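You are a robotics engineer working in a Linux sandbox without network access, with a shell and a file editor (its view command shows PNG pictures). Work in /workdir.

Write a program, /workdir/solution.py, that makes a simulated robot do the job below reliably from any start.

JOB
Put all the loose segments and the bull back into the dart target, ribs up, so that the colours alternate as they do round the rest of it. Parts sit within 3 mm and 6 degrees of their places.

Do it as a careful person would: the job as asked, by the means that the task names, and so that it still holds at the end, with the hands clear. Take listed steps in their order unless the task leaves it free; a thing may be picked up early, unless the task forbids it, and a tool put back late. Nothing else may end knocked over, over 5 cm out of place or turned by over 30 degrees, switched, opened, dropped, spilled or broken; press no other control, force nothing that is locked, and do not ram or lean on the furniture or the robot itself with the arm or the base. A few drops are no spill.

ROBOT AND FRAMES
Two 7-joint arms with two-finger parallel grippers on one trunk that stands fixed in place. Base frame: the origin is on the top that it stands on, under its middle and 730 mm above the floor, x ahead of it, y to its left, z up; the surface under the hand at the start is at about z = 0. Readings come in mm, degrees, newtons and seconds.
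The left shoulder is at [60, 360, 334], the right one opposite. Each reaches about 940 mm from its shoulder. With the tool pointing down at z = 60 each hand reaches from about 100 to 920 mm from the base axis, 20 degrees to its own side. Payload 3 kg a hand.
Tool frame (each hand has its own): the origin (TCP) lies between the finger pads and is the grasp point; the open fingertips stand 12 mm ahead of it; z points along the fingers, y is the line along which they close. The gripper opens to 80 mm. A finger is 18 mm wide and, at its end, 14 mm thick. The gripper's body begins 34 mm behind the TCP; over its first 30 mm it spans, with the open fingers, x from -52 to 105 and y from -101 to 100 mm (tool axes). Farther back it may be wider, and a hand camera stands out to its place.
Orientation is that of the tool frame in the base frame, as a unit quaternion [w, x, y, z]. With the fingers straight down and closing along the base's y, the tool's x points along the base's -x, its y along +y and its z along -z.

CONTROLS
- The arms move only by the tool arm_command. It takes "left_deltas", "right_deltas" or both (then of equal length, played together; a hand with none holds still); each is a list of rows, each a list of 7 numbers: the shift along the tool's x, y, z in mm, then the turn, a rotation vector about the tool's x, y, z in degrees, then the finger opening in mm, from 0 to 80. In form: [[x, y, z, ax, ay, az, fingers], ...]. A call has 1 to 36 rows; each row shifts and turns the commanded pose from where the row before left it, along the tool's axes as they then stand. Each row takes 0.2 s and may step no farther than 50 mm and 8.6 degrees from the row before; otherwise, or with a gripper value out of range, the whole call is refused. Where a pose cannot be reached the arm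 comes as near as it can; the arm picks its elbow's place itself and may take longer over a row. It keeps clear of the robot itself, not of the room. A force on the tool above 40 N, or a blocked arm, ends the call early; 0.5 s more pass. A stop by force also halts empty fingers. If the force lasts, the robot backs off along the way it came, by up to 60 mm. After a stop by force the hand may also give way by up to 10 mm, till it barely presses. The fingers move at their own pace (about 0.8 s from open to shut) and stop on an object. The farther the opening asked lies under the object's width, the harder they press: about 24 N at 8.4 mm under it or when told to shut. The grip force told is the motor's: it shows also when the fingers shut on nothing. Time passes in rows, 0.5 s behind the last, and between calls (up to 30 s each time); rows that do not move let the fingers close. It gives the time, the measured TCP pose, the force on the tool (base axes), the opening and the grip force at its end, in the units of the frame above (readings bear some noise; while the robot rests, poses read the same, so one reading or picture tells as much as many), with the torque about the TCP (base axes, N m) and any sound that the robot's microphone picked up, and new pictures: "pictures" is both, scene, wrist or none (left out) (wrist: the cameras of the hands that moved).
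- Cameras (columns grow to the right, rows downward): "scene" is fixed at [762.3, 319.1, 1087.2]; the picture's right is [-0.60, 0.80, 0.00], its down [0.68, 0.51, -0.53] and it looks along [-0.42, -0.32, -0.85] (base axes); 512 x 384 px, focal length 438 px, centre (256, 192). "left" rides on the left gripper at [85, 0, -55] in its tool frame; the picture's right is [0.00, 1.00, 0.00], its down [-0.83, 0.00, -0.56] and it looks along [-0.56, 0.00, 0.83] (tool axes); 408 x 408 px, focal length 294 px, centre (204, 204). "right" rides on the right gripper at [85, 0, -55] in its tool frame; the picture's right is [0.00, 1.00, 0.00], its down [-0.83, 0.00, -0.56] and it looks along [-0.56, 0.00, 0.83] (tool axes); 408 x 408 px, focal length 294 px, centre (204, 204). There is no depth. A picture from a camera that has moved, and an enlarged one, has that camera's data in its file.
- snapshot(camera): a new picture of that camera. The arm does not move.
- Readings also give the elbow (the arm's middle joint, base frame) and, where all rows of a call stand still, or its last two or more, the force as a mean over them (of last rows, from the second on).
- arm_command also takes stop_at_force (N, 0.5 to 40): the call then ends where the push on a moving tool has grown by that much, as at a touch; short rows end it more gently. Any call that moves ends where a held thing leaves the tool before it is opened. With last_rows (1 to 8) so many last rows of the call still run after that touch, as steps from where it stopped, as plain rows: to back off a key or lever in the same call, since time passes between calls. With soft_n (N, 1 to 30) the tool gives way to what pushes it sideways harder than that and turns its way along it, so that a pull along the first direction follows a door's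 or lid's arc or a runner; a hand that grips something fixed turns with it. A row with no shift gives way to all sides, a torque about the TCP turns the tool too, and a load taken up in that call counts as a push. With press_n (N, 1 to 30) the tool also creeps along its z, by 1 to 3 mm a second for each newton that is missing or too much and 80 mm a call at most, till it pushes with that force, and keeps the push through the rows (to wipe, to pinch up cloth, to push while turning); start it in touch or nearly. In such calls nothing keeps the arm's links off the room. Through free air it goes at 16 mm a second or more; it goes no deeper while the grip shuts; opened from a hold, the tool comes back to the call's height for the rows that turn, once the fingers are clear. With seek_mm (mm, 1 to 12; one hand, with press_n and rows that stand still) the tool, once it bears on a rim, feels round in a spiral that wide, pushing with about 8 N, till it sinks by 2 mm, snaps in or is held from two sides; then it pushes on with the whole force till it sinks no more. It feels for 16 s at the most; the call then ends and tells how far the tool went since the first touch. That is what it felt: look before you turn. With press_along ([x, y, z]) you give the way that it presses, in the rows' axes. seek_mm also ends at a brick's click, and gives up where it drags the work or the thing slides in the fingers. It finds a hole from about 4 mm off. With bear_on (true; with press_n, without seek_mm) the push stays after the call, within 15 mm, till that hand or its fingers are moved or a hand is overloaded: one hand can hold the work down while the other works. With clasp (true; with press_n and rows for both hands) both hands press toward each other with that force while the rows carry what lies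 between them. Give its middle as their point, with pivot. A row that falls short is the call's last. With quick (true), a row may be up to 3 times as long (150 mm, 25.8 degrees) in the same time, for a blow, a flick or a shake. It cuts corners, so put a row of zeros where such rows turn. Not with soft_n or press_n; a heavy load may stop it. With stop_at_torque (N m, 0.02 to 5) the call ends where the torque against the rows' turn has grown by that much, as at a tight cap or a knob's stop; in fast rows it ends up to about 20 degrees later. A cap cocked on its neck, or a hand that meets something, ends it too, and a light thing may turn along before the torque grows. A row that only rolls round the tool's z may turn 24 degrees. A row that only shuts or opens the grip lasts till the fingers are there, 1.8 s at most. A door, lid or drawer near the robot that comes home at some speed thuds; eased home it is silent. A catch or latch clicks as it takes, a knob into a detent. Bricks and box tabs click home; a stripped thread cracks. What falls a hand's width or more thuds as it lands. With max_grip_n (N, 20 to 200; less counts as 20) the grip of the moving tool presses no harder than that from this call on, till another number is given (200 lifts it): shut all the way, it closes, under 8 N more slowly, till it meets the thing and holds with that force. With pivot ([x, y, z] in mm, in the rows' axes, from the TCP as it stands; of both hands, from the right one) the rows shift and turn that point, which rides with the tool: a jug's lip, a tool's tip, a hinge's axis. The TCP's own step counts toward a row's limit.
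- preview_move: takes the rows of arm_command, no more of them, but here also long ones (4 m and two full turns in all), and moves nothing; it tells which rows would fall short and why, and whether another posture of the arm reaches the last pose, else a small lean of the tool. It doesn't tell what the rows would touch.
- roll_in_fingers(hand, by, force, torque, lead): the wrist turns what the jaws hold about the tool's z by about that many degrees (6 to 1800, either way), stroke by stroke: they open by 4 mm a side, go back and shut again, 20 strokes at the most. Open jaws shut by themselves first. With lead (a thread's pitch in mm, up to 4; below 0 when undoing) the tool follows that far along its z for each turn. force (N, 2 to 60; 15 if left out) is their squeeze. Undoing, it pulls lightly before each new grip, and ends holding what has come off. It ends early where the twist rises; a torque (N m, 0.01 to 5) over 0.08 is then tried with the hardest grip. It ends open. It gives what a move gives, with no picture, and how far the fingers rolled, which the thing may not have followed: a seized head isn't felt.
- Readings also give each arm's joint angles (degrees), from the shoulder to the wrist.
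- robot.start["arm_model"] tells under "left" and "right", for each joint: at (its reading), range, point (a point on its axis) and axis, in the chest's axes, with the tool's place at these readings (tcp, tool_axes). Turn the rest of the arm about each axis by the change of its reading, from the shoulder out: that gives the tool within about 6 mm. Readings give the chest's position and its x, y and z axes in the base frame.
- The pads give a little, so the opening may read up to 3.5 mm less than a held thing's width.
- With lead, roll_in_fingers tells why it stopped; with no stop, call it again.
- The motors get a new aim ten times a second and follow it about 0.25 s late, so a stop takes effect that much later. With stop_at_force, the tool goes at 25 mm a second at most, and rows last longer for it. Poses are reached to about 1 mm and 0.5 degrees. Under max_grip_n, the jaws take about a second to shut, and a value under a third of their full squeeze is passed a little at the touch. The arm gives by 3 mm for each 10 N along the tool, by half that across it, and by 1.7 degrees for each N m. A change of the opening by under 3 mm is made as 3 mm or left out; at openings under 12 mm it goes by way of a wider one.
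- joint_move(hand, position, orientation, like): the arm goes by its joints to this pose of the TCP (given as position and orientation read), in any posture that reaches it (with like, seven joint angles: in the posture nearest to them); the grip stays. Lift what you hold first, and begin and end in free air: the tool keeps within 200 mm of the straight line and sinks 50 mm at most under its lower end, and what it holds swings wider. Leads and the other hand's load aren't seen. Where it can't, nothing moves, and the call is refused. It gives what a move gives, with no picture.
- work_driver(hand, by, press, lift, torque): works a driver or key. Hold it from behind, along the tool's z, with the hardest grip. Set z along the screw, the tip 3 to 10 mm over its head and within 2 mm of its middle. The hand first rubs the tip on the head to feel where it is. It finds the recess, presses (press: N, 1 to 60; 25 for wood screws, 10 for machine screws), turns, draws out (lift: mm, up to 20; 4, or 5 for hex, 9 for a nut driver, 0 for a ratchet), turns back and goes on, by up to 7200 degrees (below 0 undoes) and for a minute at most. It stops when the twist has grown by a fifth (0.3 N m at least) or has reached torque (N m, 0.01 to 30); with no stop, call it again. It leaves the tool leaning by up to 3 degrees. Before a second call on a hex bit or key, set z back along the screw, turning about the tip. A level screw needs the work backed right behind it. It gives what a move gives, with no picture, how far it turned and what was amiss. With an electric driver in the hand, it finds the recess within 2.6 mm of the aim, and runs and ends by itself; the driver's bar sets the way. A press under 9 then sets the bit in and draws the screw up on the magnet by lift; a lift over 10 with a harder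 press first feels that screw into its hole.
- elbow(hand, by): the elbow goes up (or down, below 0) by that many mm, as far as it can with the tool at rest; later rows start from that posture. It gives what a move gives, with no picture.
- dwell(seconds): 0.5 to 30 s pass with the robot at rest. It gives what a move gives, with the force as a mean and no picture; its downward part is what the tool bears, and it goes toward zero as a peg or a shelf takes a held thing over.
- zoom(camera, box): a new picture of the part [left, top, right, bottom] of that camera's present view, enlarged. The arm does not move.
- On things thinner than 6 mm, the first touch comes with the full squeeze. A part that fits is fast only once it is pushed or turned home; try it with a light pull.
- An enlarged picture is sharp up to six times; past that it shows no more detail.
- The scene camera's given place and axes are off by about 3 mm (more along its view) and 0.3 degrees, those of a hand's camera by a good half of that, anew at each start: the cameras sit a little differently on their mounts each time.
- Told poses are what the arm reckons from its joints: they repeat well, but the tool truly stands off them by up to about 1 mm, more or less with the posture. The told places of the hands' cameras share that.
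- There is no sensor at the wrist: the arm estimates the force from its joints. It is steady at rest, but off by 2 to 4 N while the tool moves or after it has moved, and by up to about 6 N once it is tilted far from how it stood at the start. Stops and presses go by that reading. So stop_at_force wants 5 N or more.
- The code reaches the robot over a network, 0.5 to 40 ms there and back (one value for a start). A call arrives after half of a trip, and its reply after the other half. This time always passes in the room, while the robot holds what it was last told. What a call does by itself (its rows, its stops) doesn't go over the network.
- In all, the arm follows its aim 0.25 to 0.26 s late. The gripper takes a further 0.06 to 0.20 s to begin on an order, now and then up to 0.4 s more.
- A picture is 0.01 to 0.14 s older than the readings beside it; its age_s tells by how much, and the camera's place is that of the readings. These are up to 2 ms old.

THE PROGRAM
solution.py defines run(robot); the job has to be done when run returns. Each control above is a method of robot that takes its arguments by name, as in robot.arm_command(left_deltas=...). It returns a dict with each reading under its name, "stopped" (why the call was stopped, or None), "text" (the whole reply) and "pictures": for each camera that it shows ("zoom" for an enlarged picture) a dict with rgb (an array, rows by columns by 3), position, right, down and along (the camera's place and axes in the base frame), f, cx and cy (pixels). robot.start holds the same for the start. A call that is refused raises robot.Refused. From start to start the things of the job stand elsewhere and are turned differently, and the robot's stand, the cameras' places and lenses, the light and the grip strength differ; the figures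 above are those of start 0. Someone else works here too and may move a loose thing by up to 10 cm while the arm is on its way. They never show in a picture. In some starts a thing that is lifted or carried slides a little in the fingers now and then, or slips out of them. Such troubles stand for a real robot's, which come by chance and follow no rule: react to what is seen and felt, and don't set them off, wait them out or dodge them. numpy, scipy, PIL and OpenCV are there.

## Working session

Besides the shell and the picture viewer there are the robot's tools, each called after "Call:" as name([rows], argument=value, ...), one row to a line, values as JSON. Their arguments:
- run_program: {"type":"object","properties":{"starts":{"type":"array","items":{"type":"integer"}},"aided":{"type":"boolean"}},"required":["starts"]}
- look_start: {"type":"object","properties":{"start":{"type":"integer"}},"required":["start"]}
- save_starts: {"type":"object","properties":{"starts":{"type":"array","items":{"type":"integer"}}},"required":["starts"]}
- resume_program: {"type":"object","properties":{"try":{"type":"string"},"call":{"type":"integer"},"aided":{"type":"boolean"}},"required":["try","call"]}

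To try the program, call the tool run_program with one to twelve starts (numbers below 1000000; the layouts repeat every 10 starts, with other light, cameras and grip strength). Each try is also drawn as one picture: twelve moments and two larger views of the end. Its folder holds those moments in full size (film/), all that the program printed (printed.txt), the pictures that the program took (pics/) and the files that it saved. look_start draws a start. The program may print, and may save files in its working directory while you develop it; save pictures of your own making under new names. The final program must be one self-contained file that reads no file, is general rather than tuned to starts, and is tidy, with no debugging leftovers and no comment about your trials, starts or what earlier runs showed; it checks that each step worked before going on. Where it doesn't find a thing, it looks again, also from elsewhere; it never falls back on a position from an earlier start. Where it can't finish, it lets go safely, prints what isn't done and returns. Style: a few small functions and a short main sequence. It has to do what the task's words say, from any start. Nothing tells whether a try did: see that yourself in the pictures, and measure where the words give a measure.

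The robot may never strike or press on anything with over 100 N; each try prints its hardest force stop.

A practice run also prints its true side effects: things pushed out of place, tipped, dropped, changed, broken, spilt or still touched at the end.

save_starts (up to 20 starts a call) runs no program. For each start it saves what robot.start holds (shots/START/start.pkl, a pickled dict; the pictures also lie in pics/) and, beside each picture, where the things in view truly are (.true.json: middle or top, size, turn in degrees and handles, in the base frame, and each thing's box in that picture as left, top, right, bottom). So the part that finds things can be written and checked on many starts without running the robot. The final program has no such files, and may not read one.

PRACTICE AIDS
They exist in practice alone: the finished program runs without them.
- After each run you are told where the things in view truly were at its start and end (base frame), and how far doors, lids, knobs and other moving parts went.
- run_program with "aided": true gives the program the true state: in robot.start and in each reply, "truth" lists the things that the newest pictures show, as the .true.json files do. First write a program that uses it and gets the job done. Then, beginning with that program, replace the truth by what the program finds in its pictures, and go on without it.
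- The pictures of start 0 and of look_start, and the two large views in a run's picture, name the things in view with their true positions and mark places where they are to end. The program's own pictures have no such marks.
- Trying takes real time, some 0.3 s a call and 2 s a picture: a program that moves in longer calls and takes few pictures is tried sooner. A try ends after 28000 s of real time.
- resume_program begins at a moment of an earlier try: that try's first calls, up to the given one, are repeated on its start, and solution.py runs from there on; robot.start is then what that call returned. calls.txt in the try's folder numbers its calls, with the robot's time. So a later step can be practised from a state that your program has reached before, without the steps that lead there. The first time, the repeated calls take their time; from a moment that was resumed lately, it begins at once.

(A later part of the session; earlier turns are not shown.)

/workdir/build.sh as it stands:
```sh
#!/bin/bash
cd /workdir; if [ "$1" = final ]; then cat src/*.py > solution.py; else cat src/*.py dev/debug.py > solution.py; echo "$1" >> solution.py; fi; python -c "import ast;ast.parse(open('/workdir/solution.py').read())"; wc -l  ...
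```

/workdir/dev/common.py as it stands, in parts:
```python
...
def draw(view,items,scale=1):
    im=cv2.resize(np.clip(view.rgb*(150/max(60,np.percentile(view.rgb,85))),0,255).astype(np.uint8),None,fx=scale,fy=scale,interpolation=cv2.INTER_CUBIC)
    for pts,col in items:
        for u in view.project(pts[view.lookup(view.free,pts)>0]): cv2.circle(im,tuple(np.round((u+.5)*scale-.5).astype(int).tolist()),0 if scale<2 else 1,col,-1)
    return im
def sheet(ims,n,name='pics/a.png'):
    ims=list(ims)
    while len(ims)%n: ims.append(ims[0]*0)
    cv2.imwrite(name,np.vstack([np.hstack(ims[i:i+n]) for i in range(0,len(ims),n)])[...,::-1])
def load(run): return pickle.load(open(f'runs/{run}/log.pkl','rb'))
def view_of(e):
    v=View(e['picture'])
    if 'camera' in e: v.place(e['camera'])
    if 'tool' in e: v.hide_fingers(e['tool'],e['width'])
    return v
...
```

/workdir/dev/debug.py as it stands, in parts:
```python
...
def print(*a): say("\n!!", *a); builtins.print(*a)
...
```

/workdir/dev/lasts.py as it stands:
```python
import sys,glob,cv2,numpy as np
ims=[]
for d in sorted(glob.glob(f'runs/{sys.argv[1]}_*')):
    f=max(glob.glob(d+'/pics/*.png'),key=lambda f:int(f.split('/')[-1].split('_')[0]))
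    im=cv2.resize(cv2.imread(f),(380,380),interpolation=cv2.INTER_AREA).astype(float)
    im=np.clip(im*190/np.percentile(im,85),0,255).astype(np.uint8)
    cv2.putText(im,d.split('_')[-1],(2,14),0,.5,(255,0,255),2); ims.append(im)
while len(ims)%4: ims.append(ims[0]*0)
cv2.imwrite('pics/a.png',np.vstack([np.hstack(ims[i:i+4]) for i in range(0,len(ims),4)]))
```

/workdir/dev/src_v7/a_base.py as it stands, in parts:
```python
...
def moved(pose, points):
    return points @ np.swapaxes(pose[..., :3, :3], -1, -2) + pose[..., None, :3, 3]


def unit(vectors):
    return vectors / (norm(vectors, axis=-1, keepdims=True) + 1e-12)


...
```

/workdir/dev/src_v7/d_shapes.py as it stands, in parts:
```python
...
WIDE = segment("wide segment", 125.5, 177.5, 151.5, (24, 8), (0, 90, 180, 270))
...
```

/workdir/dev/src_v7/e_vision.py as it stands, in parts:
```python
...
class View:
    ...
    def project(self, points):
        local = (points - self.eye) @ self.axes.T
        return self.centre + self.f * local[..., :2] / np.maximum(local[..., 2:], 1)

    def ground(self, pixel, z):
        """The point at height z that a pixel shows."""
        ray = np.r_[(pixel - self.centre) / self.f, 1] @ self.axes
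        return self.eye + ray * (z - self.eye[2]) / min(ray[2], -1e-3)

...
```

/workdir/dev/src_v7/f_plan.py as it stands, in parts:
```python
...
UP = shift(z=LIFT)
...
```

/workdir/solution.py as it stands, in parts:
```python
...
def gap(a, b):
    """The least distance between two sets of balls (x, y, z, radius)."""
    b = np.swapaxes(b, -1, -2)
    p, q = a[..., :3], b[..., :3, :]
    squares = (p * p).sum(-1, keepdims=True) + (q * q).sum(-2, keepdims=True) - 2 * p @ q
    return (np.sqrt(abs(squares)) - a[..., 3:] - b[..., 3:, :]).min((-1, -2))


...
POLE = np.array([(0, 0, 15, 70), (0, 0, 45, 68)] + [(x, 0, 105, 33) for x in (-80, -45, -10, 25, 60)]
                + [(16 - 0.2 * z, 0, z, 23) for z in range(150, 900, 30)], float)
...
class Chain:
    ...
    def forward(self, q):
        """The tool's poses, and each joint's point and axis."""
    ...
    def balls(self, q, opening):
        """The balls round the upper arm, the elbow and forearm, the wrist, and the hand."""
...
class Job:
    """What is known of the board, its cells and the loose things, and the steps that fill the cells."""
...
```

View /workdir/pics/a.png

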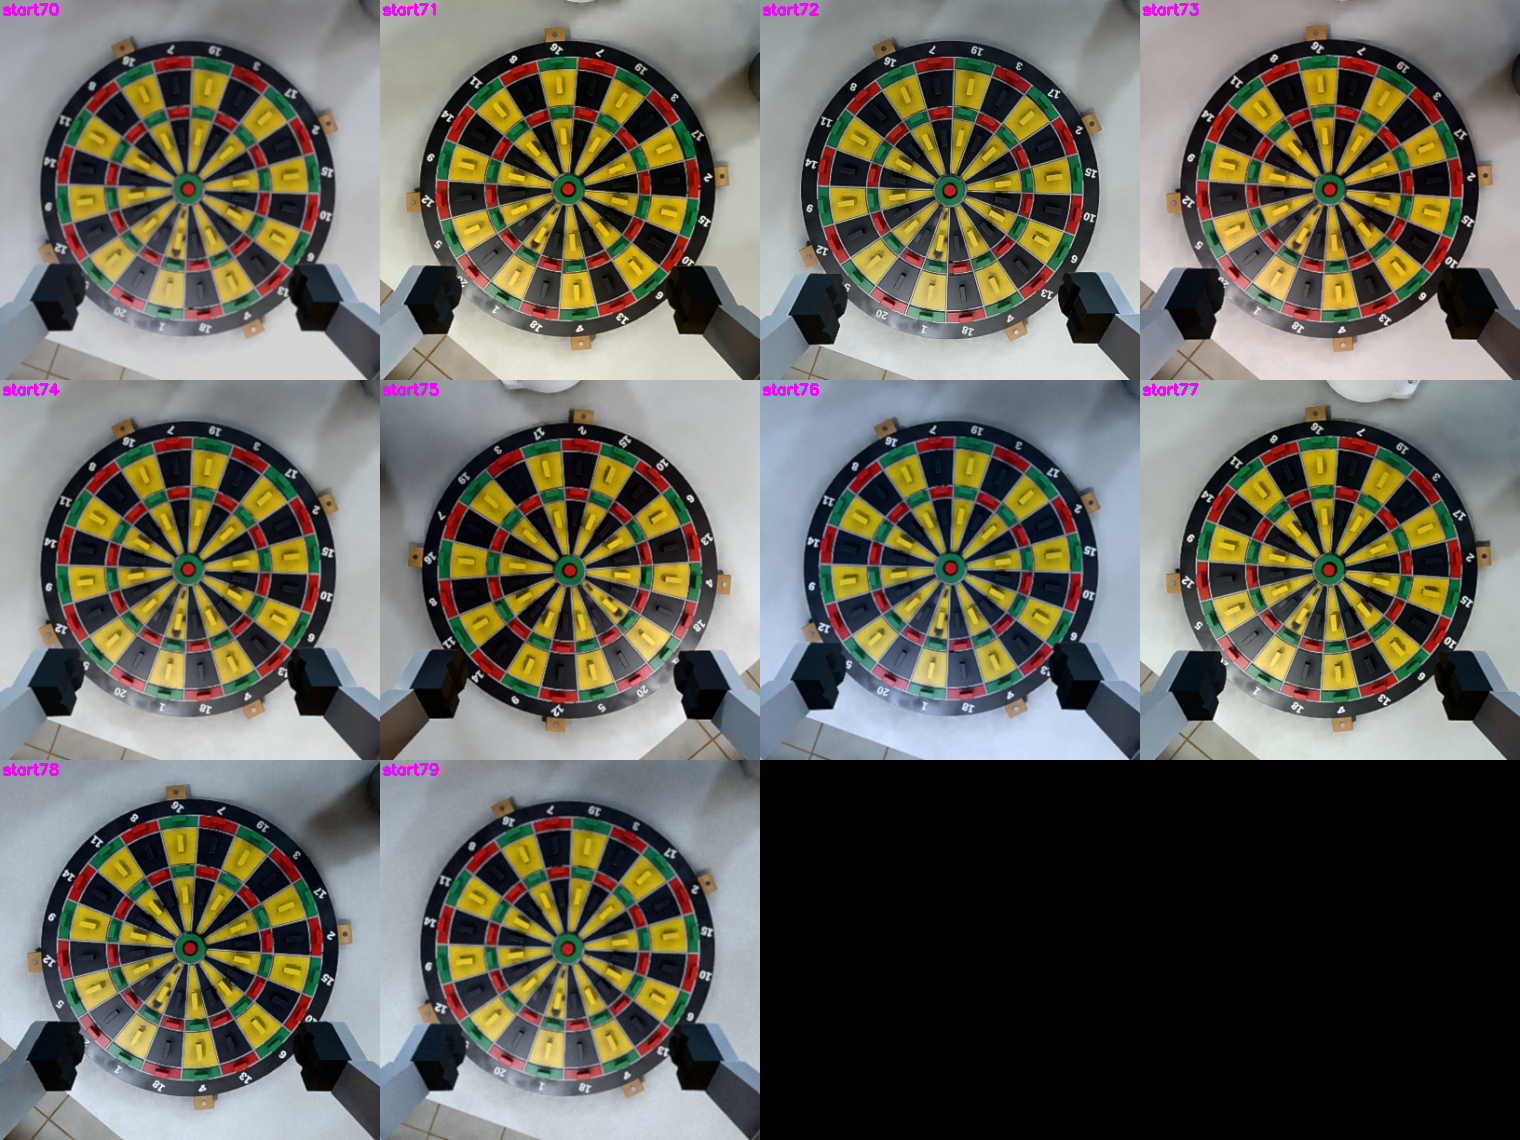

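Call:
run_program(starts=[4180,90211,733,51864,207345,6126,880457,31998,450319,12672], aided=false)

```text
start 4180: the program ran to its end; ended at 1167 s after 712 calls; force stops 1, the hardest at 40 N; side effects: none; picture: runs/034_start4180/film.png
truly, at the start (base frame, mm): narrow segment middle [393.0, 293.0, 13.0], turned -33.0 degrees; short ring segment middle [527.0, -621.0, 13.0], turned 63.0 degrees; wide segment middle [138.0, 152.0, 13.0], turned 94.0 degrees; long ring segment middle [309.0, 91.0, 13.0], turned 7.0 degrees; narrow segment middle [373.0, -590.0, 13.0], turned 116.0 degrees; short ring segment middle [146.0, -476.0, 13.0], turned 172.0 degrees; wide segment middle [515.0, -446.0, 13.0], turned -132.0 degrees; long ring segment middle [239.0, -439.0, 13.0], turned -22.0 degrees; narrow segment middle [531.0, 67.0, 13.0], turned 116.0 degrees; short ring segment middle [433.0, 195.0, 13.0], turned -78.0 degrees; wide segment middle [320.0, -684.0, 13.0], turned -115.0 degrees; long ring segment middle [405.0, -503.0, 13.0], turned 34.0 degrees; narrow segment middle [232.0, 299.0, 13.0], turned -44.0 degrees; short ring segment middle [240.0, 117.0, 13.0], turned 70.0 degrees; wide segment middle [191.0, -670.0, 13.0], turned -159.0 degrees; long ring segment middle [516.0, 135.0, 13.0], turned -174.0 degrees
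truly, at the end (base frame, mm): narrow segment middle [336.0, -200.0, 21.0], turned 99.0 degrees; short ring segment middle [298.0, -138.0, 21.0], turned 63.0 degrees; wide segment middle [251.0, -214.0, 21.0], turned 99.0 degrees; long ring segment middle [213.0, -220.0, 21.0], turned 99.0 degrees; narrow segment middle [336.0, -179.0, 21.0], turned 81.0 degrees; short ring segment middle [298.0, -242.0, 21.0], turned 117.0 degrees; wide segment middle [251.0, -167.0, 21.0], turned 81.0 degrees; long ring segment middle [233.0, -275.0, 21.0], turned 117.0 degrees; narrow segment middle [342.0, -161.0, 21.0], turned 63.0 degrees; short ring segment middle [287.0, -208.0, 21.0], turned 99.0 degrees; wide segment middle [266.0, -122.0, 21.0], turned 63.0 degrees; long ring segment middle [232.0, -104.0, 21.0], turned 63.0 degrees; narrow segment middle [342.0, -220.0, 21.0], turned 117.0 degrees; short ring segment middle [287.0, -172.0, 21.0], turned 81.0 degrees; wide segment middle [265.0, -258.0, 21.0], turned 117.0 degrees; long ring segment middle [214.0, -160.0, 21.0], turned 81.0 degrees
red short ring segment at 146, -477: the part doesn't get down to the table
red short ring segment at 661, -67: the part slipped out

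start 90211: the program ran to its end; ended at 1128 s after 674 calls; force stops 0; side effects: none; picture: runs/034_start90211/film.png
truly, at the start (base frame, mm): narrow segment middle [339.0, 291.0, 13.0], turned -95.0 degrees; short ring segment middle [496.0, -575.0, 13.0], turned -92.0 degrees; wide segment middle [22.0, 111.0, 13.0], turned -169.0 degrees; long ring segment middle [288.0, 126.0, 13.0], turned -20.0 degrees; narrow segment middle [278.0, -505.0, 13.0], turned 83.0 degrees; short ring segment middle [257.0, -449.0, 13.0], turned 178.0 degrees; wide segment middle [433.0, -430.0, 13.0], turned -103.0 degrees; long ring segment middle [94.0, -483.0, 13.0], turned -32.0 degrees; narrow segment middle [375.0, 144.0, 13.0], turned -85.0 degrees; short ring segment middle [202.0, 250.0, 13.0], turned -101.0 degrees; wide segment middle [317.0, -578.0, 13.0], turned -70.0 degrees; long ring segment middle [329.0, -434.0, 13.0], turned -54.0 degrees; narrow segment middle [57.0, 197.0, 13.0], turned -69.0 degrees; short ring segment middle [172.0, 184.0, 13.0], turned 46.0 degrees; wide segment middle [113.0, -563.0, 13.0], turned 76.0 degrees; long ring segment middle [465.0, 200.0, 13.0], turned -38.0 degrees
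truly, at the end (base frame, mm): narrow segment middle [292.0, -111.0, 21.0], turned 63.0 degrees; short ring segment middle [248.0, -88.0, 21.0], turned 63.0 degrees; wide segment middle [201.0, -164.0, 21.0], turned 99.0 degrees; long ring segment middle [183.0, -55.0, 21.0], turned 63.0 degrees; narrow segment middle [292.0, -170.0, 21.0], turned 117.0 degrees; short ring segment middle [248.0, -192.0, 21.0], turned 117.0 degrees; wide segment middle [201.0, -117.0, 21.0], turned 81.0 degrees; long ring segment middle [182.0, -227.0, 21.0], turned 117.0 degrees; narrow segment middle [286.0, -150.0, 21.0], turned 99.0 degrees; short ring segment middle [237.0, -158.0, 21.0], turned 99.0 degrees; wide segment middle [215.0, -72.0, 21.0], turned 63.0 degrees; long ring segment middle [165.0, -170.0, 21.0], turned 100.0 degrees; narrow segment middle [285.0, -130.0, 21.0], turned 81.0 degrees; short ring segment middle [237.0, -123.0, 21.0], turned 81.0 degrees; wide segment middle [216.0, -209.0, 21.0], turned 117.0 degrees; long ring segment middle [163.0, -110.0, 21.0], turned 81.0 degrees

start 733: the program ran to its end; ended at 1029 s after 636 calls; force stops 0; side effects: none; picture: runs/034_start733/film.png
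truly, at the start (base frame, mm): narrow segment middle [192.0, 190.0, 13.0], turned -82.0 degrees; short ring segment middle [452.0, -508.0, 13.0], turned -172.0 degrees; wide segment middle [74.0, 155.0, 13.0], turned -177.0 degrees; long ring segment middle [290.0, 141.0, 13.0], turned -4.0 degrees; narrow segment middle [296.0, -516.0, 13.0], turned -165.0 degrees; short ring segment middle [202.0, -412.0, 13.0], turned -90.0 degrees; wide segment middle [400.0, -446.0, 13.0], turned -78.0 degrees; long ring segment middle [204.0, -514.0, 13.0], turned -9.0 degrees; narrow segment middle [398.0, 132.0, 13.0], turned -81.0 degrees; short ring segment middle [284.0, 220.0, 13.0], turned -109.0 degrees; wide segment middle [284.0, -624.0, 13.0], turned 38.0 degrees; long ring segment middle [274.0, -394.0, 13.0], turned 46.0 degrees; narrow segment middle [261.0, 316.0, 13.0], turned -55.0 degrees; short ring segment middle [168.0, 91.0, 13.0], turned 113.0 degrees; wide segment middle [194.0, -628.0, 13.0], turned 58.0 degrees; long ring segment middle [348.0, 209.0, 13.0], turned 14.0 degrees
truly, at the end (base frame, mm): narrow segment middle [292.0, -111.0, 21.0], turned 63.0 degrees; short ring segment middle [248.0, -88.0, 21.0], turned 62.0 degrees; wide segment middle [201.0, -164.0, 21.0], turned 99.0 degrees; long ring segment middle [165.0, -169.0, 21.0], turned 100.0 degrees; narrow segment middle [287.0, -130.0, 21.0], turned 81.0 degrees; short ring segment middle [248.0, -192.0, 21.0], turned 118.0 degrees; wide segment middle [201.0, -117.0, 21.0], turned 81.0 degrees; long ring segment middle [184.0, -225.0, 21.0], turned 118.0 degrees; narrow segment middle [286.0, -150.0, 21.0], turned 99.0 degrees; short ring segment middle [237.0, -158.0,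 21.0], turned 99.0 degrees; wide segment middle [216.0, -72.0, 21.0], turned 63.0 degrees; long ring segment middle [184.0, -56.0, 21.0], turned 64.0 degrees; narrow segment middle [293.0, -169.0, 21.0], turned 117.0 degrees; short ring segment middle [237.0, -122.0, 21.0], turned 81.0 degrees; wide segment middle [216.0, -209.0, 21.0], turned 117.0 degrees; long ring segment middle [165.0, -111.0, 21.0], turned 82.0 degrees

start 51864: the program ran to its end; ended at 1043 s after 630 calls; force stops 0; side effects: none; picture: runs/034_start51864/film.png
truly, at the start (base frame, mm): narrow segment middle [415.0, 265.0, 13.0], turned -103.0 degrees; short ring segment middle [544.0, -658.0, 13.0], turned -40.0 degrees; wide segment middle [116.0, 31.0, 13.0], turned -45.0 degrees; long ring segment middle [338.0, 85.0, 13.0], turned -11.0 degrees; narrow segment middle [369.0, -549.0, 13.0], turned 60.0 degrees; short ring segment middle [310.0, -438.0, 13.0], turned -176.0 degrees; wide segment middle [467.0, -544.0, 13.0], turned -119.0 degrees; long ring segment middle [276.0, -570.0, 13.0], turned -18.0 degrees; narrow segment middle [434.0, 73.0, 13.0], turned -99.0 degrees; short ring segment middle [261.0, 134.0, 13.0], turned 103.0 degrees; wide segment middle [323.0, -657.0, 13.0], turned -92.0 degrees; long ring segment middle [200.0, -415.0, 13.0], turned -9.0 degrees; narrow segment middle [104.0, 218.0, 13.0], turned -90.0 degrees; wide segment middle [82.0, -546.0, 13.0], turned -55.0 degrees; long ring segment middle [486.0, 166.0, 13.0], turned 36.0 degrees; bull ring middle [170.0, -642.0, 13.0], turned -2.0 degrees
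truly, at the end (base frame, mm): narrow segment middle [342.0, -161.0, 21.0], turned 63.0 degrees; short ring segment middle [298.0, -138.0, 21.0], turned 63.0 degrees; wide segment middle [251.0, -213.0, 21.0], turned 99.0 degrees; long ring segment middle [233.0, -104.0, 21.0], turned 64.0 degrees; narrow segment middle [336.0, -180.0, 21.0], turned 81.0 degrees; short ring segment middle [287.0, -172.0, 21.0], turned 81.0 degrees; wide segment middle [251.0, -166.0, 21.0], turned 81.0 degrees; long ring segment middle [232.0, -275.0, 21.0], turned 115.0 degrees; narrow segment middle [337.0, -200.0, 21.0], turned 99.0 degrees; short ring segment middle [287.0, -208.0, 21.0], turned 99.0 degrees; wide segment middle [266.0, -121.0, 21.0], turned 63.0 degrees; long ring segment middle [215.0, -220.0, 21.0], turned 98.0 degrees; narrow segment middle [342.0, -220.0, 21.0], turned 117.0 degrees; short ring segment middle [298.0, -242.0, 21.0], turned 116.0 degrees; wide segment middle [266.0, -259.0, 21.0], turned 117.0 degrees; long ring segment middle [213.0, -160.0, 21.0], turned 81.0 degrees

start 207345: the program ran to its end; ended at 1323 s after 769 calls; force stops 0; side effects: none; picture: runs/034_start207345/film.png
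truly, at the start (base frame, mm): narrow segment middle [267.0, 609.0, 13.0], turned -85.0 degrees; short ring segment middle [462.0, -187.0, 13.0], turned 22.0 degrees; wide segment middle [162.0, 512.0, 13.0], turned 148.0 degrees; long ring segment middle [185.0, 388.0, 13.0], turned -5.0 degrees; narrow segment middle [340.0, -216.0, 13.0], turned -110.0 degrees; short ring segment middle [120.0, 10.0, 13.0], turned -67.0 degrees; wide segment middle [480.0, -79.0, 13.0], turned -26.0 degrees; long ring segment middle [210.0, -166.0, 13.0], turned 1.0 degrees; narrow segment middle [466.0, 478.0, 13.0], turned 178.0 degrees; short ring segment middle [282.0, 475.0, 13.0], turned -83.0 degrees; wide segment middle [180.0, -297.0, 13.0], turned -83.0 degrees; long ring segment middle [297.0, -92.0, 13.0], turned 18.0 degrees; narrow segment middle [107.0, 627.0, 13.0], turned -55.0 degrees; short ring segment middle [256.0, 404.0, 13.0], turned 105.0 degrees; wide segment middle [-22.0, -215.0, 13.0], turned -58.0 degrees; long ring segment middle [413.0, 541.0, 13.0], turned 98.0 degrees
truly, at the end (base frame, mm): narrow segment middle [292.0, 189.0, 21.0], turned 63.0 degrees; short ring segment middle [237.0, 142.0, 21.0], turned 100.0 degrees; wide segment middle [201.0, 136.0, 21.0], turned 99.0 degrees; long ring segment middle [183.0, 245.0, 21.0], turned 63.0 degrees; narrow segment middle [293.0, 131.0, 21.0], turned 117.0 degrees; short ring segment middle [237.0, 178.0, 21.0], turned 82.0 degrees; wide segment middle [216.0, 92.0, 21.0], turned 117.0 degrees; long ring segment middle [165.0, 190.0, 21.0], turned 82.0 degrees; narrow segment middle [287.0, 150.0, 21.0], turned 99.0 degrees; short ring segment middle [248.0, 212.0, 21.0], turned 63.0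 degrees; wide segment middle [216.0, 229.0, 21.0], turned 63.0 degrees; long ring segment middle [166.0, 131.0, 21.0], turned 100.0 degrees; narrow segment middle [286.0, 170.0, 21.0], turned 81.0 degrees; short ring segment middle [248.0, 108.0, 21.0], turned 117.0 degrees; wide segment middle [201.0, 184.0, 21.0], turned 81.0 degrees; long ring segment middle [182.0, 75.0, 21.0], turned 118.0 degrees
yellow wide segment at 161, 512: the part slipped out
green long ring segment at 451, -180: the part slipped out

start 6126: the program ran to its end; ended at 1243 s after 779 calls; force stops 0; side effects: none; picture: runs/034_start6126/film.png
truly, at the start (base frame, mm): narrow segment middle [414.0, 298.0, 13.0], turned -109.0 degrees; short ring segment middle [490.0, -569.0, 13.0], turned -12.0 degrees; wide segment middle [168.0, 164.0, 13.0], turned 23.0 degrees; long ring segment middle [332.0, 94.0, 13.0], turned -8.0 degrees; narrow segment middle [334.0, -545.0, 13.0], turned -45.0 degrees; short ring segment middle [177.0, -340.0, 13.0], turned 75.0 degrees; wide segment middle [485.0, -480.0, 13.0], turned -67.0 degrees; long ring segment middle [230.0, -544.0, 13.0], turned 5.0 degrees; narrow segment middle [510.0, 93.0, 13.0], turned -93.0 degrees; short ring segment middle [260.0, 99.0, 13.0], turned 150.0 degrees; wide segment middle [333.0, -632.0, 13.0], turned -76.0 degrees; long ring segment middle [279.0, -464.0, 13.0], turned 3.0 degrees; narrow segment middle [204.0, 298.0, 13.0], turned -105.0 degrees; short ring segment middle [121.0, 71.0, 13.0], turned 17.0 degrees; wide segment middle [121.0, -524.0, 13.0], turned 52.0 degrees; long ring segment middle [477.0, 198.0, 13.0], turned -36.0 degrees
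truly, at the end (base frame, mm): narrow segment middle [342.0, -161.0, 21.0], turned 63.0 degrees; short ring segment middle [298.0, -138.0, 21.0], turned 63.0 degrees; wide segment middle [251.0, -214.0, 21.0], turned 99.0 degrees; long ring segment middle [234.0, -106.0, 21.0], turned 63.0 degrees; narrow segment middle [336.0, -180.0, 21.0], turned 81.0 degrees; short ring segment middle [298.0, -242.0, 21.0], turned 117.0 degrees; wide segment middle [251.0, -167.0, 21.0], turned 81.0 degrees; long ring segment middle [232.0, -275.0, 21.0], turned 118.0 degrees; narrow segment middle [336.0, -200.0, 21.0], turned 99.0 degrees; short ring segment middle [287.0, -208.0, 21.0], turned 99.0 degrees; wide segment middle [265.0, -122.0, 21.0], turned 63.0 degrees; long ring segment middle [215.0, -220.0, 21.0], turned 98.0 degrees; narrow segment middle [342.0, -220.0, 21.0], turned 117.0 degrees; short ring segment middle [287.0, -173.0, 21.0], turned 81.0 degrees; wide segment middle [265.0, -259.0, 21.0], turned 117.0 degrees; long ring segment middle [215.0, -161.0, 21.0], turned 83.0 degrees

start 880457: the program ran to its end; ended at 1189 s after 709 calls; force stops 1, the hardest at 43 N; side effects: none; picture: runs/034_start880457/film.png
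truly, at the start (base frame, mm): narrow segment middle [361.0, 248.0, 13.0], turned -95.0 degrees; short ring segment middle [540.0, -551.0, 13.0], turned 30.0 degrees; wide segment middle [61.0, 221.0, 13.0], turned -133.0 degrees; long ring segment middle [253.0, 53.0, 13.0], turned 29.0 degrees; narrow segment middle [327.0, -575.0, 13.0], turned 62.0 degrees; short ring segment middle [128.0, -485.0, 13.0], turned -128.0 degrees; wide segment middle [495.0, -429.0, 13.0], turned -68.0 degrees; long ring segment middle [182.0, -583.0, 13.0], turned -26.0 degrees; narrow segment middle [444.0, 83.0, 13.0], turned -104.0 degrees; short ring segment middle [248.0, 166.0, 13.0], turned -76.0 degrees; wide segment middle [289.0, -668.0, 13.0], turned -42.0 degrees; long ring segment middle [385.0, -461.0, 13.0], turned 21.0 degrees; narrow segment middle [46.0, 116.0, 13.0], turned -84.0 degrees; short ring segment middle [98.0, 43.0, 13.0], turned 63.0 degrees; wide segment middle [179.0, -670.0, 13.0], turned 128.0 degrees; long ring segment middle [473.0, 156.0, 13.0], turned -11.0 degrees
truly, at the end (base frame, mm): narrow segment middle [292.0, -161.0, 21.0], turned 63.0 degrees; short ring segment middle [248.0, -138.0, 21.0], turned 63.0 degrees; wide segment middle [201.0, -214.0, 21.0], turned 99.0 degrees; long ring segment middle [164.0, -220.0, 21.0], turned 99.0 degrees; narrow segment middle [286.0, -180.0, 21.0], turned 81.0 degrees; short ring segment middle [248.0, -242.0, 21.0], turned 119.0 degrees; wide segment middle [201.0, -167.0, 21.0], turned 81.0 degrees; long ring segment middle [183.0, -275.0, 21.0], turned 117.0 degrees; narrow segment middle [286.0, -201.0, 21.0], turned 99.0 degrees; short ring segment middle [237.0, -208.0, 21.0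], turned 99.0 degrees; wide segment middle [216.0, -122.0, 21.0], turned 63.0 degrees; long ring segment middle [184.0, -106.0, 21.0], turned 63.0 degrees; narrow segment middle [292.0, -220.0, 21.0], turned 117.0 degrees; short ring segment middle [237.0, -172.0, 21.0], turned 80.0 degrees; wide segment middle [215.0, -258.0, 21.0], turned 117.0 degrees; long ring segment middle [165.0, -161.0, 21.0], turned 80.0 degrees
yellow wide segment at 63, 220: the right arm was stopped on its way

start 31998: the program ran to its end; ended at 1233 s after 735 calls; force stops 0; side effects: none; picture: runs/034_start31998/film.png
truly, at the start (base frame, mm): narrow segment middle [246.0, 267.0, 13.0], turned -92.0 degrees; short ring segment middle [434.0, -577.0, 13.0], turned -100.0 degrees; wide segment middle [98.0, 238.0, 13.0], turned -66.0 degrees; long ring segment middle [287.0, 207.0, 13.0], turned -23.0 degrees; narrow segment middle [308.0, -424.0, 13.0], turned 81.0 degrees; short ring segment middle [178.0, -285.0, 13.0], turned -35.0 degrees; wide segment middle [466.0, -383.0, 13.0], turned 47.0 degrees; long ring segment middle [145.0, -445.0, 13.0], turned -8.0 degrees; narrow segment middle [413.0, 203.0, 13.0], turned -144.0 degrees; short ring segment middle [414.0, 286.0, 13.0], turned -82.0 degrees; wide segment middle [366.0, -545.0, 13.0], turned 9.0 degrees; long ring segment middle [238.0, -353.0, 13.0], turned 40.0 degrees; narrow segment middle [275.0, 405.0, 13.0], turned -105.0 degrees; short ring segment middle [99.0, 56.0, 13.0], turned 79.0 degrees; wide segment middle [185.0, -542.0, 13.0], turned 140.0 degrees; long ring segment middle [499.0, 266.0, 13.0], turned -28.0 degrees
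truly, at the end (base frame, mm): narrow segment middle [336.0, -100.0, 21.0], turned 99.0 degrees; short ring segment middle [298.0, -38.0, 21.0], turned 64.0 degrees; wide segment middle [251.0, -114.0, 21.0], turned 99.0 degrees; long ring segment middle [232.0, -5.0, 21.0], turned 63.0 degrees; narrow segment middle [343.0, -120.0, 21.0], turned 117.0 degrees; short ring segment middle [298.0, -141.0, 21.0], turned 117.0 degrees; wide segment middle [252.0, -66.0, 21.0], turned 81.0 degrees; long ring segment middle [215.0, -61.0, 21.0], turned 81.0 degrees; narrow segment middle [342.0, -60.0, 21.0], turned 63.0 degrees; short ring segment middle [287.0, -108.0, 21.0], turned 99.0 degrees; wide segment middle [265.0, -21.0, 21.0], turned 63.0 degrees; long ring segment middle [215.0, -119.0, 21.0], turned 99.0 degrees; narrow segment middle [336.0, -80.0, 21.0], turned 81.0 degrees; short ring segment middle [287.0, -72.0, 21.0], turned 80.0 degrees; wide segment middle [265.0, -158.0, 21.0], turned 117.0 degrees; long ring segment middle [232.0, -176.0, 21.0], turned 118.0 degrees
yellow wide segment at 365, -544: the part slipped out
yellow wide segment at 500, 268: the part slipped out
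yellow wide segment at 540, 177: the part slipped out

start 450319: the program ran to its end; ended at 1015 s after 630 calls; force stops 0; side effects: none; picture: runs/034_start450319/film.png
truly, at the start (base frame, mm): narrow segment middle [236.0, 143.0, 13.0], turned -77.0 degrees; short ring segment middle [634.0, -577.0, 13.0], turned -17.0 degrees; wide segment middle [145.0, 17.0, 13.0], turned 44.0 degrees; long ring segment middle [389.0, 93.0, 13.0], turned 20.0 degrees; narrow segment middle [379.0, -533.0, 13.0], turned 86.0 degrees; short ring segment middle [245.0, -474.0, 13.0], turned -78.0 degrees; wide segment middle [519.0, -445.0, 13.0], turned -166.0 degrees; long ring segment middle [206.0, -575.0, 13.0], turned 46.0 degrees; narrow segment middle [540.0, 45.0, 13.0], turned -33.0 degrees; short ring segment middle [332.0, 181.0, 13.0], turned -87.0 degrees; wide segment middle [287.0, -622.0, 13.0], turned -74.0 degrees; long ring segment middle [365.0, -458.0, 13.0], turned 19.0 degrees; narrow segment middle [231.0, 297.0, 13.0], turned 51.0 degrees; short ring segment middle [283.0, 52.0, 13.0], turned 87.0 degrees; wide segment middle [53.0, -600.0, 13.0], turned 130.0 degrees; long ring segment middle [454.0, 185.0, 13.0], turned -20.0 degrees
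truly, at the end (base frame, mm): narrow segment middle [342.0, -160.0, 21.0], turned 63.0 degrees; short ring segment middle [298.0, -138.0, 21.0], turned 63.0 degrees; wide segment middle [251.0, -213.0, 21.0], turned 99.0 degrees; long ring segment middle [232.0, -104.0, 21.0], turned 63.0 degrees; narrow segment middle [336.0, -179.0, 21.0], turned 81.0 degrees; short ring segment middle [287.0, -172.0, 21.0], turned 81.0 degrees; wide segment middle [251.0, -167.0, 21.0], turned 81.0 degrees; long ring segment middle [232.0, -276.0, 21.0], turned 117.0 degrees; narrow segment middle [336.0, -200.0, 21.0], turned 99.0 degrees; short ring segment middle [287.0, -208.0, 21.0], turned 99.0 degrees; wide segment middle [265.0, -122.0, 21.0], turned 63.0 degrees; long ring segment middle [216.0, -219.0, 21.0], turned 99.0 degrees; narrow segment middle [342.0, -219.0, 21.0], turned 117.0 degrees; short ring segment middle [298.0, -242.0, 21.0], turned 116.0 degrees; wide segment middle [266.0, -258.0, 21.0], turned 117.0 degrees; long ring segment middle [216.0, -160.0, 21.0], turned 81.0 degrees

start 12672: the program ran to its end; ended at 1085 s after 663 calls; force stops 0; side effects: none; picture: runs/034_start12672/film.png
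truly, at the start (base frame, mm): narrow segment middle [241.0, 186.0, 13.0], turned 95.0 degrees; short ring segment middle [469.0, -639.0, 13.0], turned -28.0 degrees; wide segment middle [114.0, 153.0, 13.0], turned -159.0 degrees; long ring segment middle [309.0, 87.0, 13.0], turned 25.0 degrees; narrow segment middle [345.0, -554.0, 13.0], turned -86.0 degrees; short ring segment middle [251.0, -440.0, 13.0], turned -34.0 degrees; wide segment middle [530.0, -461.0, 13.0], turned -154.0 degrees; long ring segment middle [223.0, -519.0, 13.0], turned -5.0 degrees; narrow segment middle [551.0, 97.0, 13.0], turned -142.0 degrees; short ring segment middle [396.0, 211.0, 13.0], turned -73.0 degrees; wide segment middle [326.0, -640.0, 13.0], turned -46.0 degrees; long ring segment middle [387.0, -471.0, 13.0], turned 24.0 degrees; narrow segment middle [219.0, 304.0, 13.0], turned -68.0 degrees; short ring segment middle [107.0, 40.0, 13.0], turned 178.0 degrees; wide segment middle [186.0, -655.0, 13.0], turned -126.0 degrees; long ring segment middle [458.0, 59.0, 13.0], turned -8.0 degrees
truly, at the end (base frame, mm): narrow segment middle [343.0, -161.0, 21.0], turned 63.0 degrees; short ring segment middle [298.0, -138.0, 21.0], turned 63.0 degrees; wide segment middle [251.0, -214.0, 21.0], turned 99.0 degrees; long ring segment middle [213.0, -220.0, 21.0], turned 99.0 degrees; narrow segment middle [336.0, -180.0, 21.0], turned 81.0 degrees; short ring segment middle [298.0, -242.0, 21.0], turned 118.0 degrees; wide segment middle [251.0, -166.0, 21.0], turned 81.0 degrees; long ring segment middle [234.0, -275.0, 21.0], turned 117.0 degrees; narrow segment middle [336.0, -201.0, 21.0], turned 99.0 degrees; short ring segment middle [287.0, -208.0, 21.0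], turned 99.0 degrees; wide segment middle [266.0, -121.0, 21.0], turned 63.0 degrees; long ring segment middle [233.0, -105.0, 21.0], turned 63.0 degrees; narrow segment middle [342.0, -220.0, 21.0], turned 117.0 degrees; short ring segment middle [287.0, -172.0, 21.0], turned 80.0 degrees; wide segment middle [266.0, -258.0, 21.0], turned 117.0 degrees; long ring segment middle [216.0, -161.0, 21.0], turned 82.0 degrees
```

```bash
cd /workdir; python dev/lasts.py 034; cp pics/a.png pics/lasts034.png; cp solution.py dev/final_v7.py
cat > dev/t.py <<'EOF'
exec(open('dev/common.py').read())
class R: start=pickle.load(open('shots/7/start.pkl','rb'))
j=Job(R); l,r=j.arms
L=load('032_start67')
print(L[0]['board'][:3,3])
q0=np.array([36.3,41.,44.3,133.4,-8.8,2.,-57.7]); q1=np.array([34.,43.7,43.3,122.1,-2.3,17.4,-73.6])
for k in (0,.5,.75,1,1.3):
    q=q0+k*(q1-q0)
    up,fore,wr,hand=r.balls(q[None],51)
    t=r.forward(q)[0][0]
    print(k,'tcp',t[:3,3],'x',t[:3,0],'y',t[:3,1],'z',t[:3,2])
    print('   fore low',(fore[0,:,2]-fore[0,:,3]).min(),'wrist',wr[0],'hand-foot each',np.sort([gap(b[None],l.foot) for b in hand[0]])[:3], hand[0][np.argmin([gap(b[None],l.foot) for b in hand[0]])])
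    print('   pole',[gap(x,POLE) for x in (up,fore,wr,hand)],'own foot',[gap(x,r.foot) for x in (fore,wr,hand)])
for e in L[57:64]:
    print(e.get('arm'), e.get('tool',np.eye(4))[:3,3])
ims=[draw(view_of(e),[]) for e in L[58:63]]
sheet(ims,3)
EOF
python dev/t.py
```

```text
[ 349.63 -190.4     0.  ]
0 tcp [ 76.83 205.52  65.59] x [ 0.63 -0.6  -0.49] y [-0.69 -0.72  0.  ] z [-0.36  0.34 -0.87]
   fore low 269.4444607070378 wrist [[ 58.28  62.47 255.03  52.  ]
 [128.45  52.67 222.4   54.  ]] hand-foot each [52.48 57.38 58.74] [150.27 238.99 117.67  29.  ]
   pole [array([228.42]), array([66.76]), array([35.81]), array([59.83])] own foot [array([137.91]), array([302.88]), array([378.81])]
0.5 tcp [109.15 221.98  63.83] x [ 0.67 -0.58 -0.47] y [-0.65 -0.76  0.01] z [-0.37  0.3  -0.88]
   fore low 276.9804894891491 wrist [[ 88.8   94.49 263.89  52.  ]
 [156.99  77.89 229.86  54.  ]] hand-foot each [51.45 53.24 57.35] [102.34 243.32 129.6    4.  ]
   pole [array([227.86]), array([103.81]), array([80.21]), array([85.15])] own foot [array([137.91]), array([333.76]), array([399.87])]
0.75 tcp [124.94 229.    64.13] x [ 0.68 -0.56 -0.47] y [-0.63 -0.78  0.02] z [-0.38  0.28 -0.88]
   fore low 281.275642418417 wrist [[105.32 109.16 268.94  52.  ]
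 [172.2   89.32 234.05  54.  ]] hand-foot each [50.63 55.52 58.84] [117.59 250.71 129.71   4.  ]
   pole [array([227.59]), array([123.22]), array([102.8]), array([97.21])] own foot [array([137.91]), array([348.82]), array([410.09])]
1 tcp [140.43 235.27  65.22] x [ 0.7  -0.54 -0.47] y [-0.6  -0.8   0.03] z [-0.39  0.26 -0.88]
   fore low 285.90028518670755 wrist [[122.63 122.88 274.37  52.  ]
 [188.    99.92 238.53  54.  ]] hand-foot each [53.06 60.14 60.77] [132.79 257.17 130.71   4.  ]
   pole [array([227.33]), array([143.]), array([123.23]), array([108.79])] own foot [array([137.91]), array([363.63]), array([419.44])]
1.3 tcp [158.57 241.9   67.61] x [ 0.71 -0.52 -0.48] y [-0.57 -0.82  0.04] z [-0.41  0.24 -0.88]
   fore low 291.86101495674666 wrist [[144.36 137.99 281.37  52.  ]
 [207.65 111.51 244.26  54.  ]] hand-foot each [59.51 65.59 66.51] [150.92 263.76 133.1    4.  ]
   pole [array([227.02]), array([167.06]), array([144.58]), array([123.19])] own foot [array([137.9]), array([381.04]), array([429.33])]
left [ 214.4 -259.2   84.7]
right [ 76.4 205.5  65.3]
left [162.7 179.  248.1]
left [116.9 172.6 120.3]
left [174.1 205.6 101.2]
left [119.2 160.  101. ]
right [103.1 217.6  64.9]
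```

View /workdir/pics/a.png

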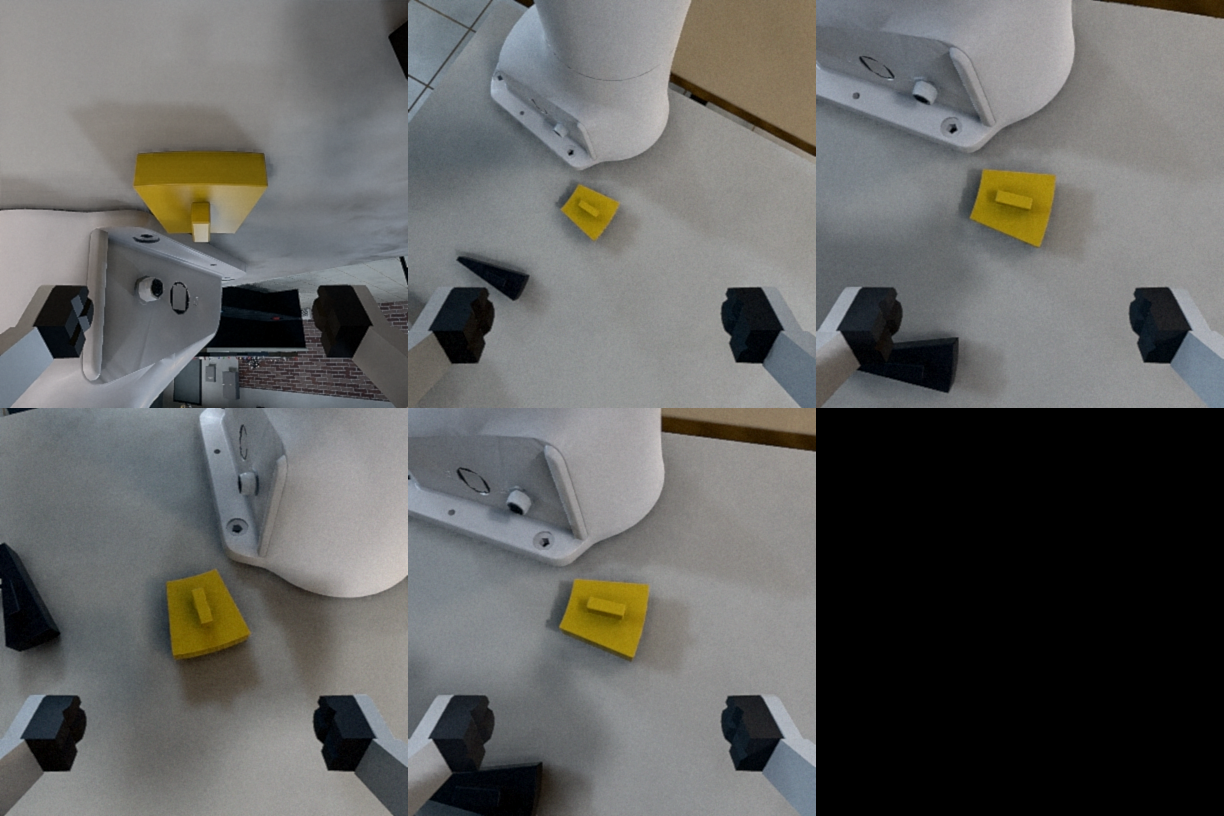

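```bash
cd /workdir; cat > dev/t.py <<'EOF'
exec(open('dev/common.py').read())
class R: start=pickle.load(open('shots/7/start.pkl','rb'))
j=Job(R); l,r=j.arms
L=load('032_start67')
V={i:view_of(L[i]) for i in range(58,63)}
def tri(obs):
    A=np.zeros((3,3)); b=np.zeros(3)
    for i,p in obs.items():
        v=V[i]; d=unit(np.r_[(np.array(p)-v.centre)/v.f,1]@v.axes); P=np.eye(3)-np.outer(d,d); A+=P; b+=P@v.eye
    x=np.linalg.solve(A,b); return x,[np.round(norm(V[i].project(x)-p),1) for i,p in obs.items()]
print('flange top',tri({60:(136,47),62:(142,39),61:(284,51),58:(93,378)}))
print('flange bottom',tri({60:(182,120),62:(177,125),61:(263,147),58:(98,230)}))
print('bolt',tri({60:(137,128),62:(137,133),61:(237,119),58:(146,238)}))
print('knob',tri({60:(107,96),62:(110,99),61:(243,76),58:(155,288)}))
print('corner',V[60].ground(np.array([154,151]),0),V[62].ground(np.array([153,157]),0))
print('front',V[60].ground(np.array([245,90]),0),V[62].ground(np.array([243,90]),0), V[59].ground(np.array([260,120]),0))
print('rear',V[59].ground(np.array([84,85]),0))
print(l.foot[:3],l.shoulder)
part=L[58]['refit'][3]; q0=np.array([36.3,41.,44.3,133.4,-8.8,2.,-57.7]); q1=np.array([34.,43.7,43.3,122.1,-2.3,17.4,-73.6])
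t0=r.forward(q0)[0][0]; held=inv(t0)@UP@part
for k in (0,.25,.5,.75,1):
    t=r.forward(q0+k*(q1-q0))[0][0]; P=moved(t@held,WIDE.corners[0]); g=[gap(np.r_[p,0][None],l.foot) for p in P]
    print(k,P[np.argmin(g)],min(g), P[P[:,1].argmax()])
EOF
python dev/t.py
```

```text
flange top (array([ 64.92, 291.45,  85.05]), [np.float64(3.0), np.float64(1.5), np.float64(1.7), np.float64(1.0)])
flange bottom (array([ 78.8 , 290.32,  10.98]), [np.float64(4.7), np.float64(2.3), np.float64(2.4), np.float64(4.3)])
bolt (array([ 49.43, 280.16,  10.38]), [np.float64(0.5), np.float64(0.7), np.float64(1.1), np.float64(0.6)])
knob (array([ 34.4 , 287.29,  37.62]), [np.float64(0.8), np.float64(1.3), np.float64(0.3), np.float64(0.3)])
corner [ 63.53 267.98   0.  ] [ 63.26 268.08   0.  ]
front [125.65 331.26   0.  ] [123.48 343.03   0.  ] [130.16 379.68   0.  ]
rear [-87.89 308.76   0.  ]
[[ 64.5 354.   15.   62. ]
 [ 64.5 354.   41.   62. ]
 [ 64.5 354.   67.   62. ]] [ 60.  360.  334.1]
0 [ 55.81 251.55  64.  ] 40.85936108379744 [ 55.81 251.55  48.  ]
0.25 [ 70.78 259.56  62.  ] 32.781980270390136 [ 70.78 259.56  62.  ]
0.5 [ 85.5  266.65  60.95] 28.040803446697183 [ 85.5  266.65  60.95]
0.75 [ 99.91 272.88  60.89] 26.71839204416989 [ 99.91 272.88  60.89]
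1 [113.98 278.31  61.86] 28.573131124468702 [113.98 278.31  61.86]
```

```bash
cd /workdir; ./build.sh "CAP=1800"
```

```text
1517 solution.py
```

Call:
run_program(starts=[880457,4180], aided=false)

```text
start 880457: the program ran to its end; ended at 1202 s after 719 calls; force stops 1, the hardest at 42 N; side effects: none; picture: runs/035_start880457/film.png
truly, at the start (base frame, mm): narrow segment middle [361.0, 248.0, 13.0], turned -95.0 degrees; short ring segment middle [540.0, -551.0, 13.0], turned 30.0 degrees; wide segment middle [61.0, 221.0, 13.0], turned -133.0 degrees; long ring segment middle [253.0, 53.0, 13.0], turned 29.0 degrees; narrow segment middle [327.0, -575.0, 13.0], turned 62.0 degrees; short ring segment middle [128.0, -485.0, 13.0], turned -128.0 degrees; wide segment middle [495.0, -429.0, 13.0], turned -68.0 degrees; long ring segment middle [182.0, -583.0, 13.0], turned -26.0 degrees; narrow segment middle [444.0, 83.0, 13.0], turned -104.0 degrees; short ring segment middle [248.0, 166.0, 13.0], turned -76.0 degrees; wide segment middle [289.0, -668.0, 13.0], turned -42.0 degrees; long ring segment middle [385.0, -461.0, 13.0], turned 21.0 degrees; narrow segment middle [46.0, 116.0, 13.0], turned -84.0 degrees; short ring segment middle [98.0, 43.0, 13.0], turned 63.0 degrees; wide segment middle [179.0, -670.0, 13.0], turned 128.0 degrees; long ring segment middle [473.0, 156.0, 13.0], turned -11.0 degrees
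truly, at the end (base frame, mm): narrow segment middle [293.0, -161.0, 21.0], turned 63.0 degrees; short ring segment middle [248.0, -138.0, 21.0], turned 63.0 degrees; wide segment middle [201.0, -213.0, 21.0], turned 99.0 degrees; long ring segment middle [165.0, -219.0, 21.0], turned 98.0 degrees; narrow segment middle [286.0, -180.0, 21.0], turned 81.0 degrees; short ring segment middle [248.0, -242.0, 21.0], turned 117.0 degrees; wide segment middle [202.0, -166.0, 21.0], turned 81.0 degrees; long ring segment middle [183.0, -276.0, 21.0], turned 117.0 degrees; narrow segment middle [287.0, -200.0, 21.0], turned 99.0 degrees; short ring segment middle [237.0, -207.0, 21.0], turned 99.0 degrees; wide segment middle [215.0, -122.0, 21.0], turned 63.0 degrees; long ring segment middle [184.0, -105.0, 21.0], turned 63.0 degrees; narrow segment middle [292.0, -220.0, 21.0], turned 117.0 degrees; short ring segment middle [237.0, -172.0, 21.0], turned 81.0 degrees; wide segment middle [216.0, -259.0, 21.0], turned 117.0 degrees; long ring segment middle [166.0, -161.0, 21.0], turned 81.0 degrees
yellow wide segment at 62, 220: the part slipped out

start 4180: the program ran to its end; ended at 1210 s after 759 calls; force stops 0; side effects: none; picture: runs/035_start4180/film.png
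truly, at the start (base frame, mm): narrow segment middle [393.0, 293.0, 13.0], turned -33.0 degrees; short ring segment middle [527.0, -621.0, 13.0], turned 63.0 degrees; wide segment middle [138.0, 152.0, 13.0], turned 94.0 degrees; long ring segment middle [309.0, 91.0, 13.0], turned 7.0 degrees; narrow segment middle [373.0, -590.0, 13.0], turned 116.0 degrees; short ring segment middle [146.0, -476.0, 13.0], turned 172.0 degrees; wide segment middle [515.0, -446.0, 13.0], turned -132.0 degrees; long ring segment middle [239.0, -439.0, 13.0], turned -22.0 degrees; narrow segment middle [531.0, 67.0, 13.0], turned 116.0 degrees; short ring segment middle [433.0, 195.0, 13.0], turned -78.0 degrees; wide segment middle [320.0, -684.0, 13.0], turned -115.0 degrees; long ring segment middle [405.0, -503.0, 13.0], turned 34.0 degrees; narrow segment middle [232.0, 299.0, 13.0], turned -44.0 degrees; short ring segment middle [240.0, 117.0, 13.0], turned 70.0 degrees; wide segment middle [191.0, -670.0, 13.0], turned -159.0 degrees; long ring segment middle [516.0, 135.0, 13.0], turned -174.0 degrees
truly, at the end (base frame, mm): narrow segment middle [336.0, -200.0, 21.0], turned 99.0 degrees; short ring segment middle [298.0, -138.0, 21.0], turned 63.0 degrees; wide segment middle [251.0, -213.0, 21.0], turned 99.0 degrees; long ring segment middle [215.0, -219.0, 21.0], turned 99.0 degrees; narrow segment middle [335.0, -180.0, 21.0], turned 81.0 degrees; short ring segment middle [298.0, -242.0, 21.0], turned 116.0 degrees; wide segment middle [251.0, -166.0, 21.0], turned 81.0 degrees; long ring segment middle [234.0, -275.0, 21.0], turned 117.0 degrees; narrow segment middle [342.0, -161.0, 21.0], turned 63.0 degrees; short ring segment middle [287.0, -208.0,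 21.0], turned 99.0 degrees; wide segment middle [266.0, -122.0, 21.0], turned 63.0 degrees; long ring segment middle [234.0, -106.0, 21.0], turned 63.0 degrees; narrow segment middle [342.0, -220.0, 21.0], turned 117.0 degrees; short ring segment middle [287.0, -172.0, 21.0], turned 81.0 degrees; wide segment middle [329.0, -693.0, 13.0], turned 60.0 degrees; long ring segment middle [216.0, -161.0, 21.0], turned 81.0 degrees
black wide segment at 320, -684: the part doesn't go into its cell
not done: black wide segment at 264, -258
```

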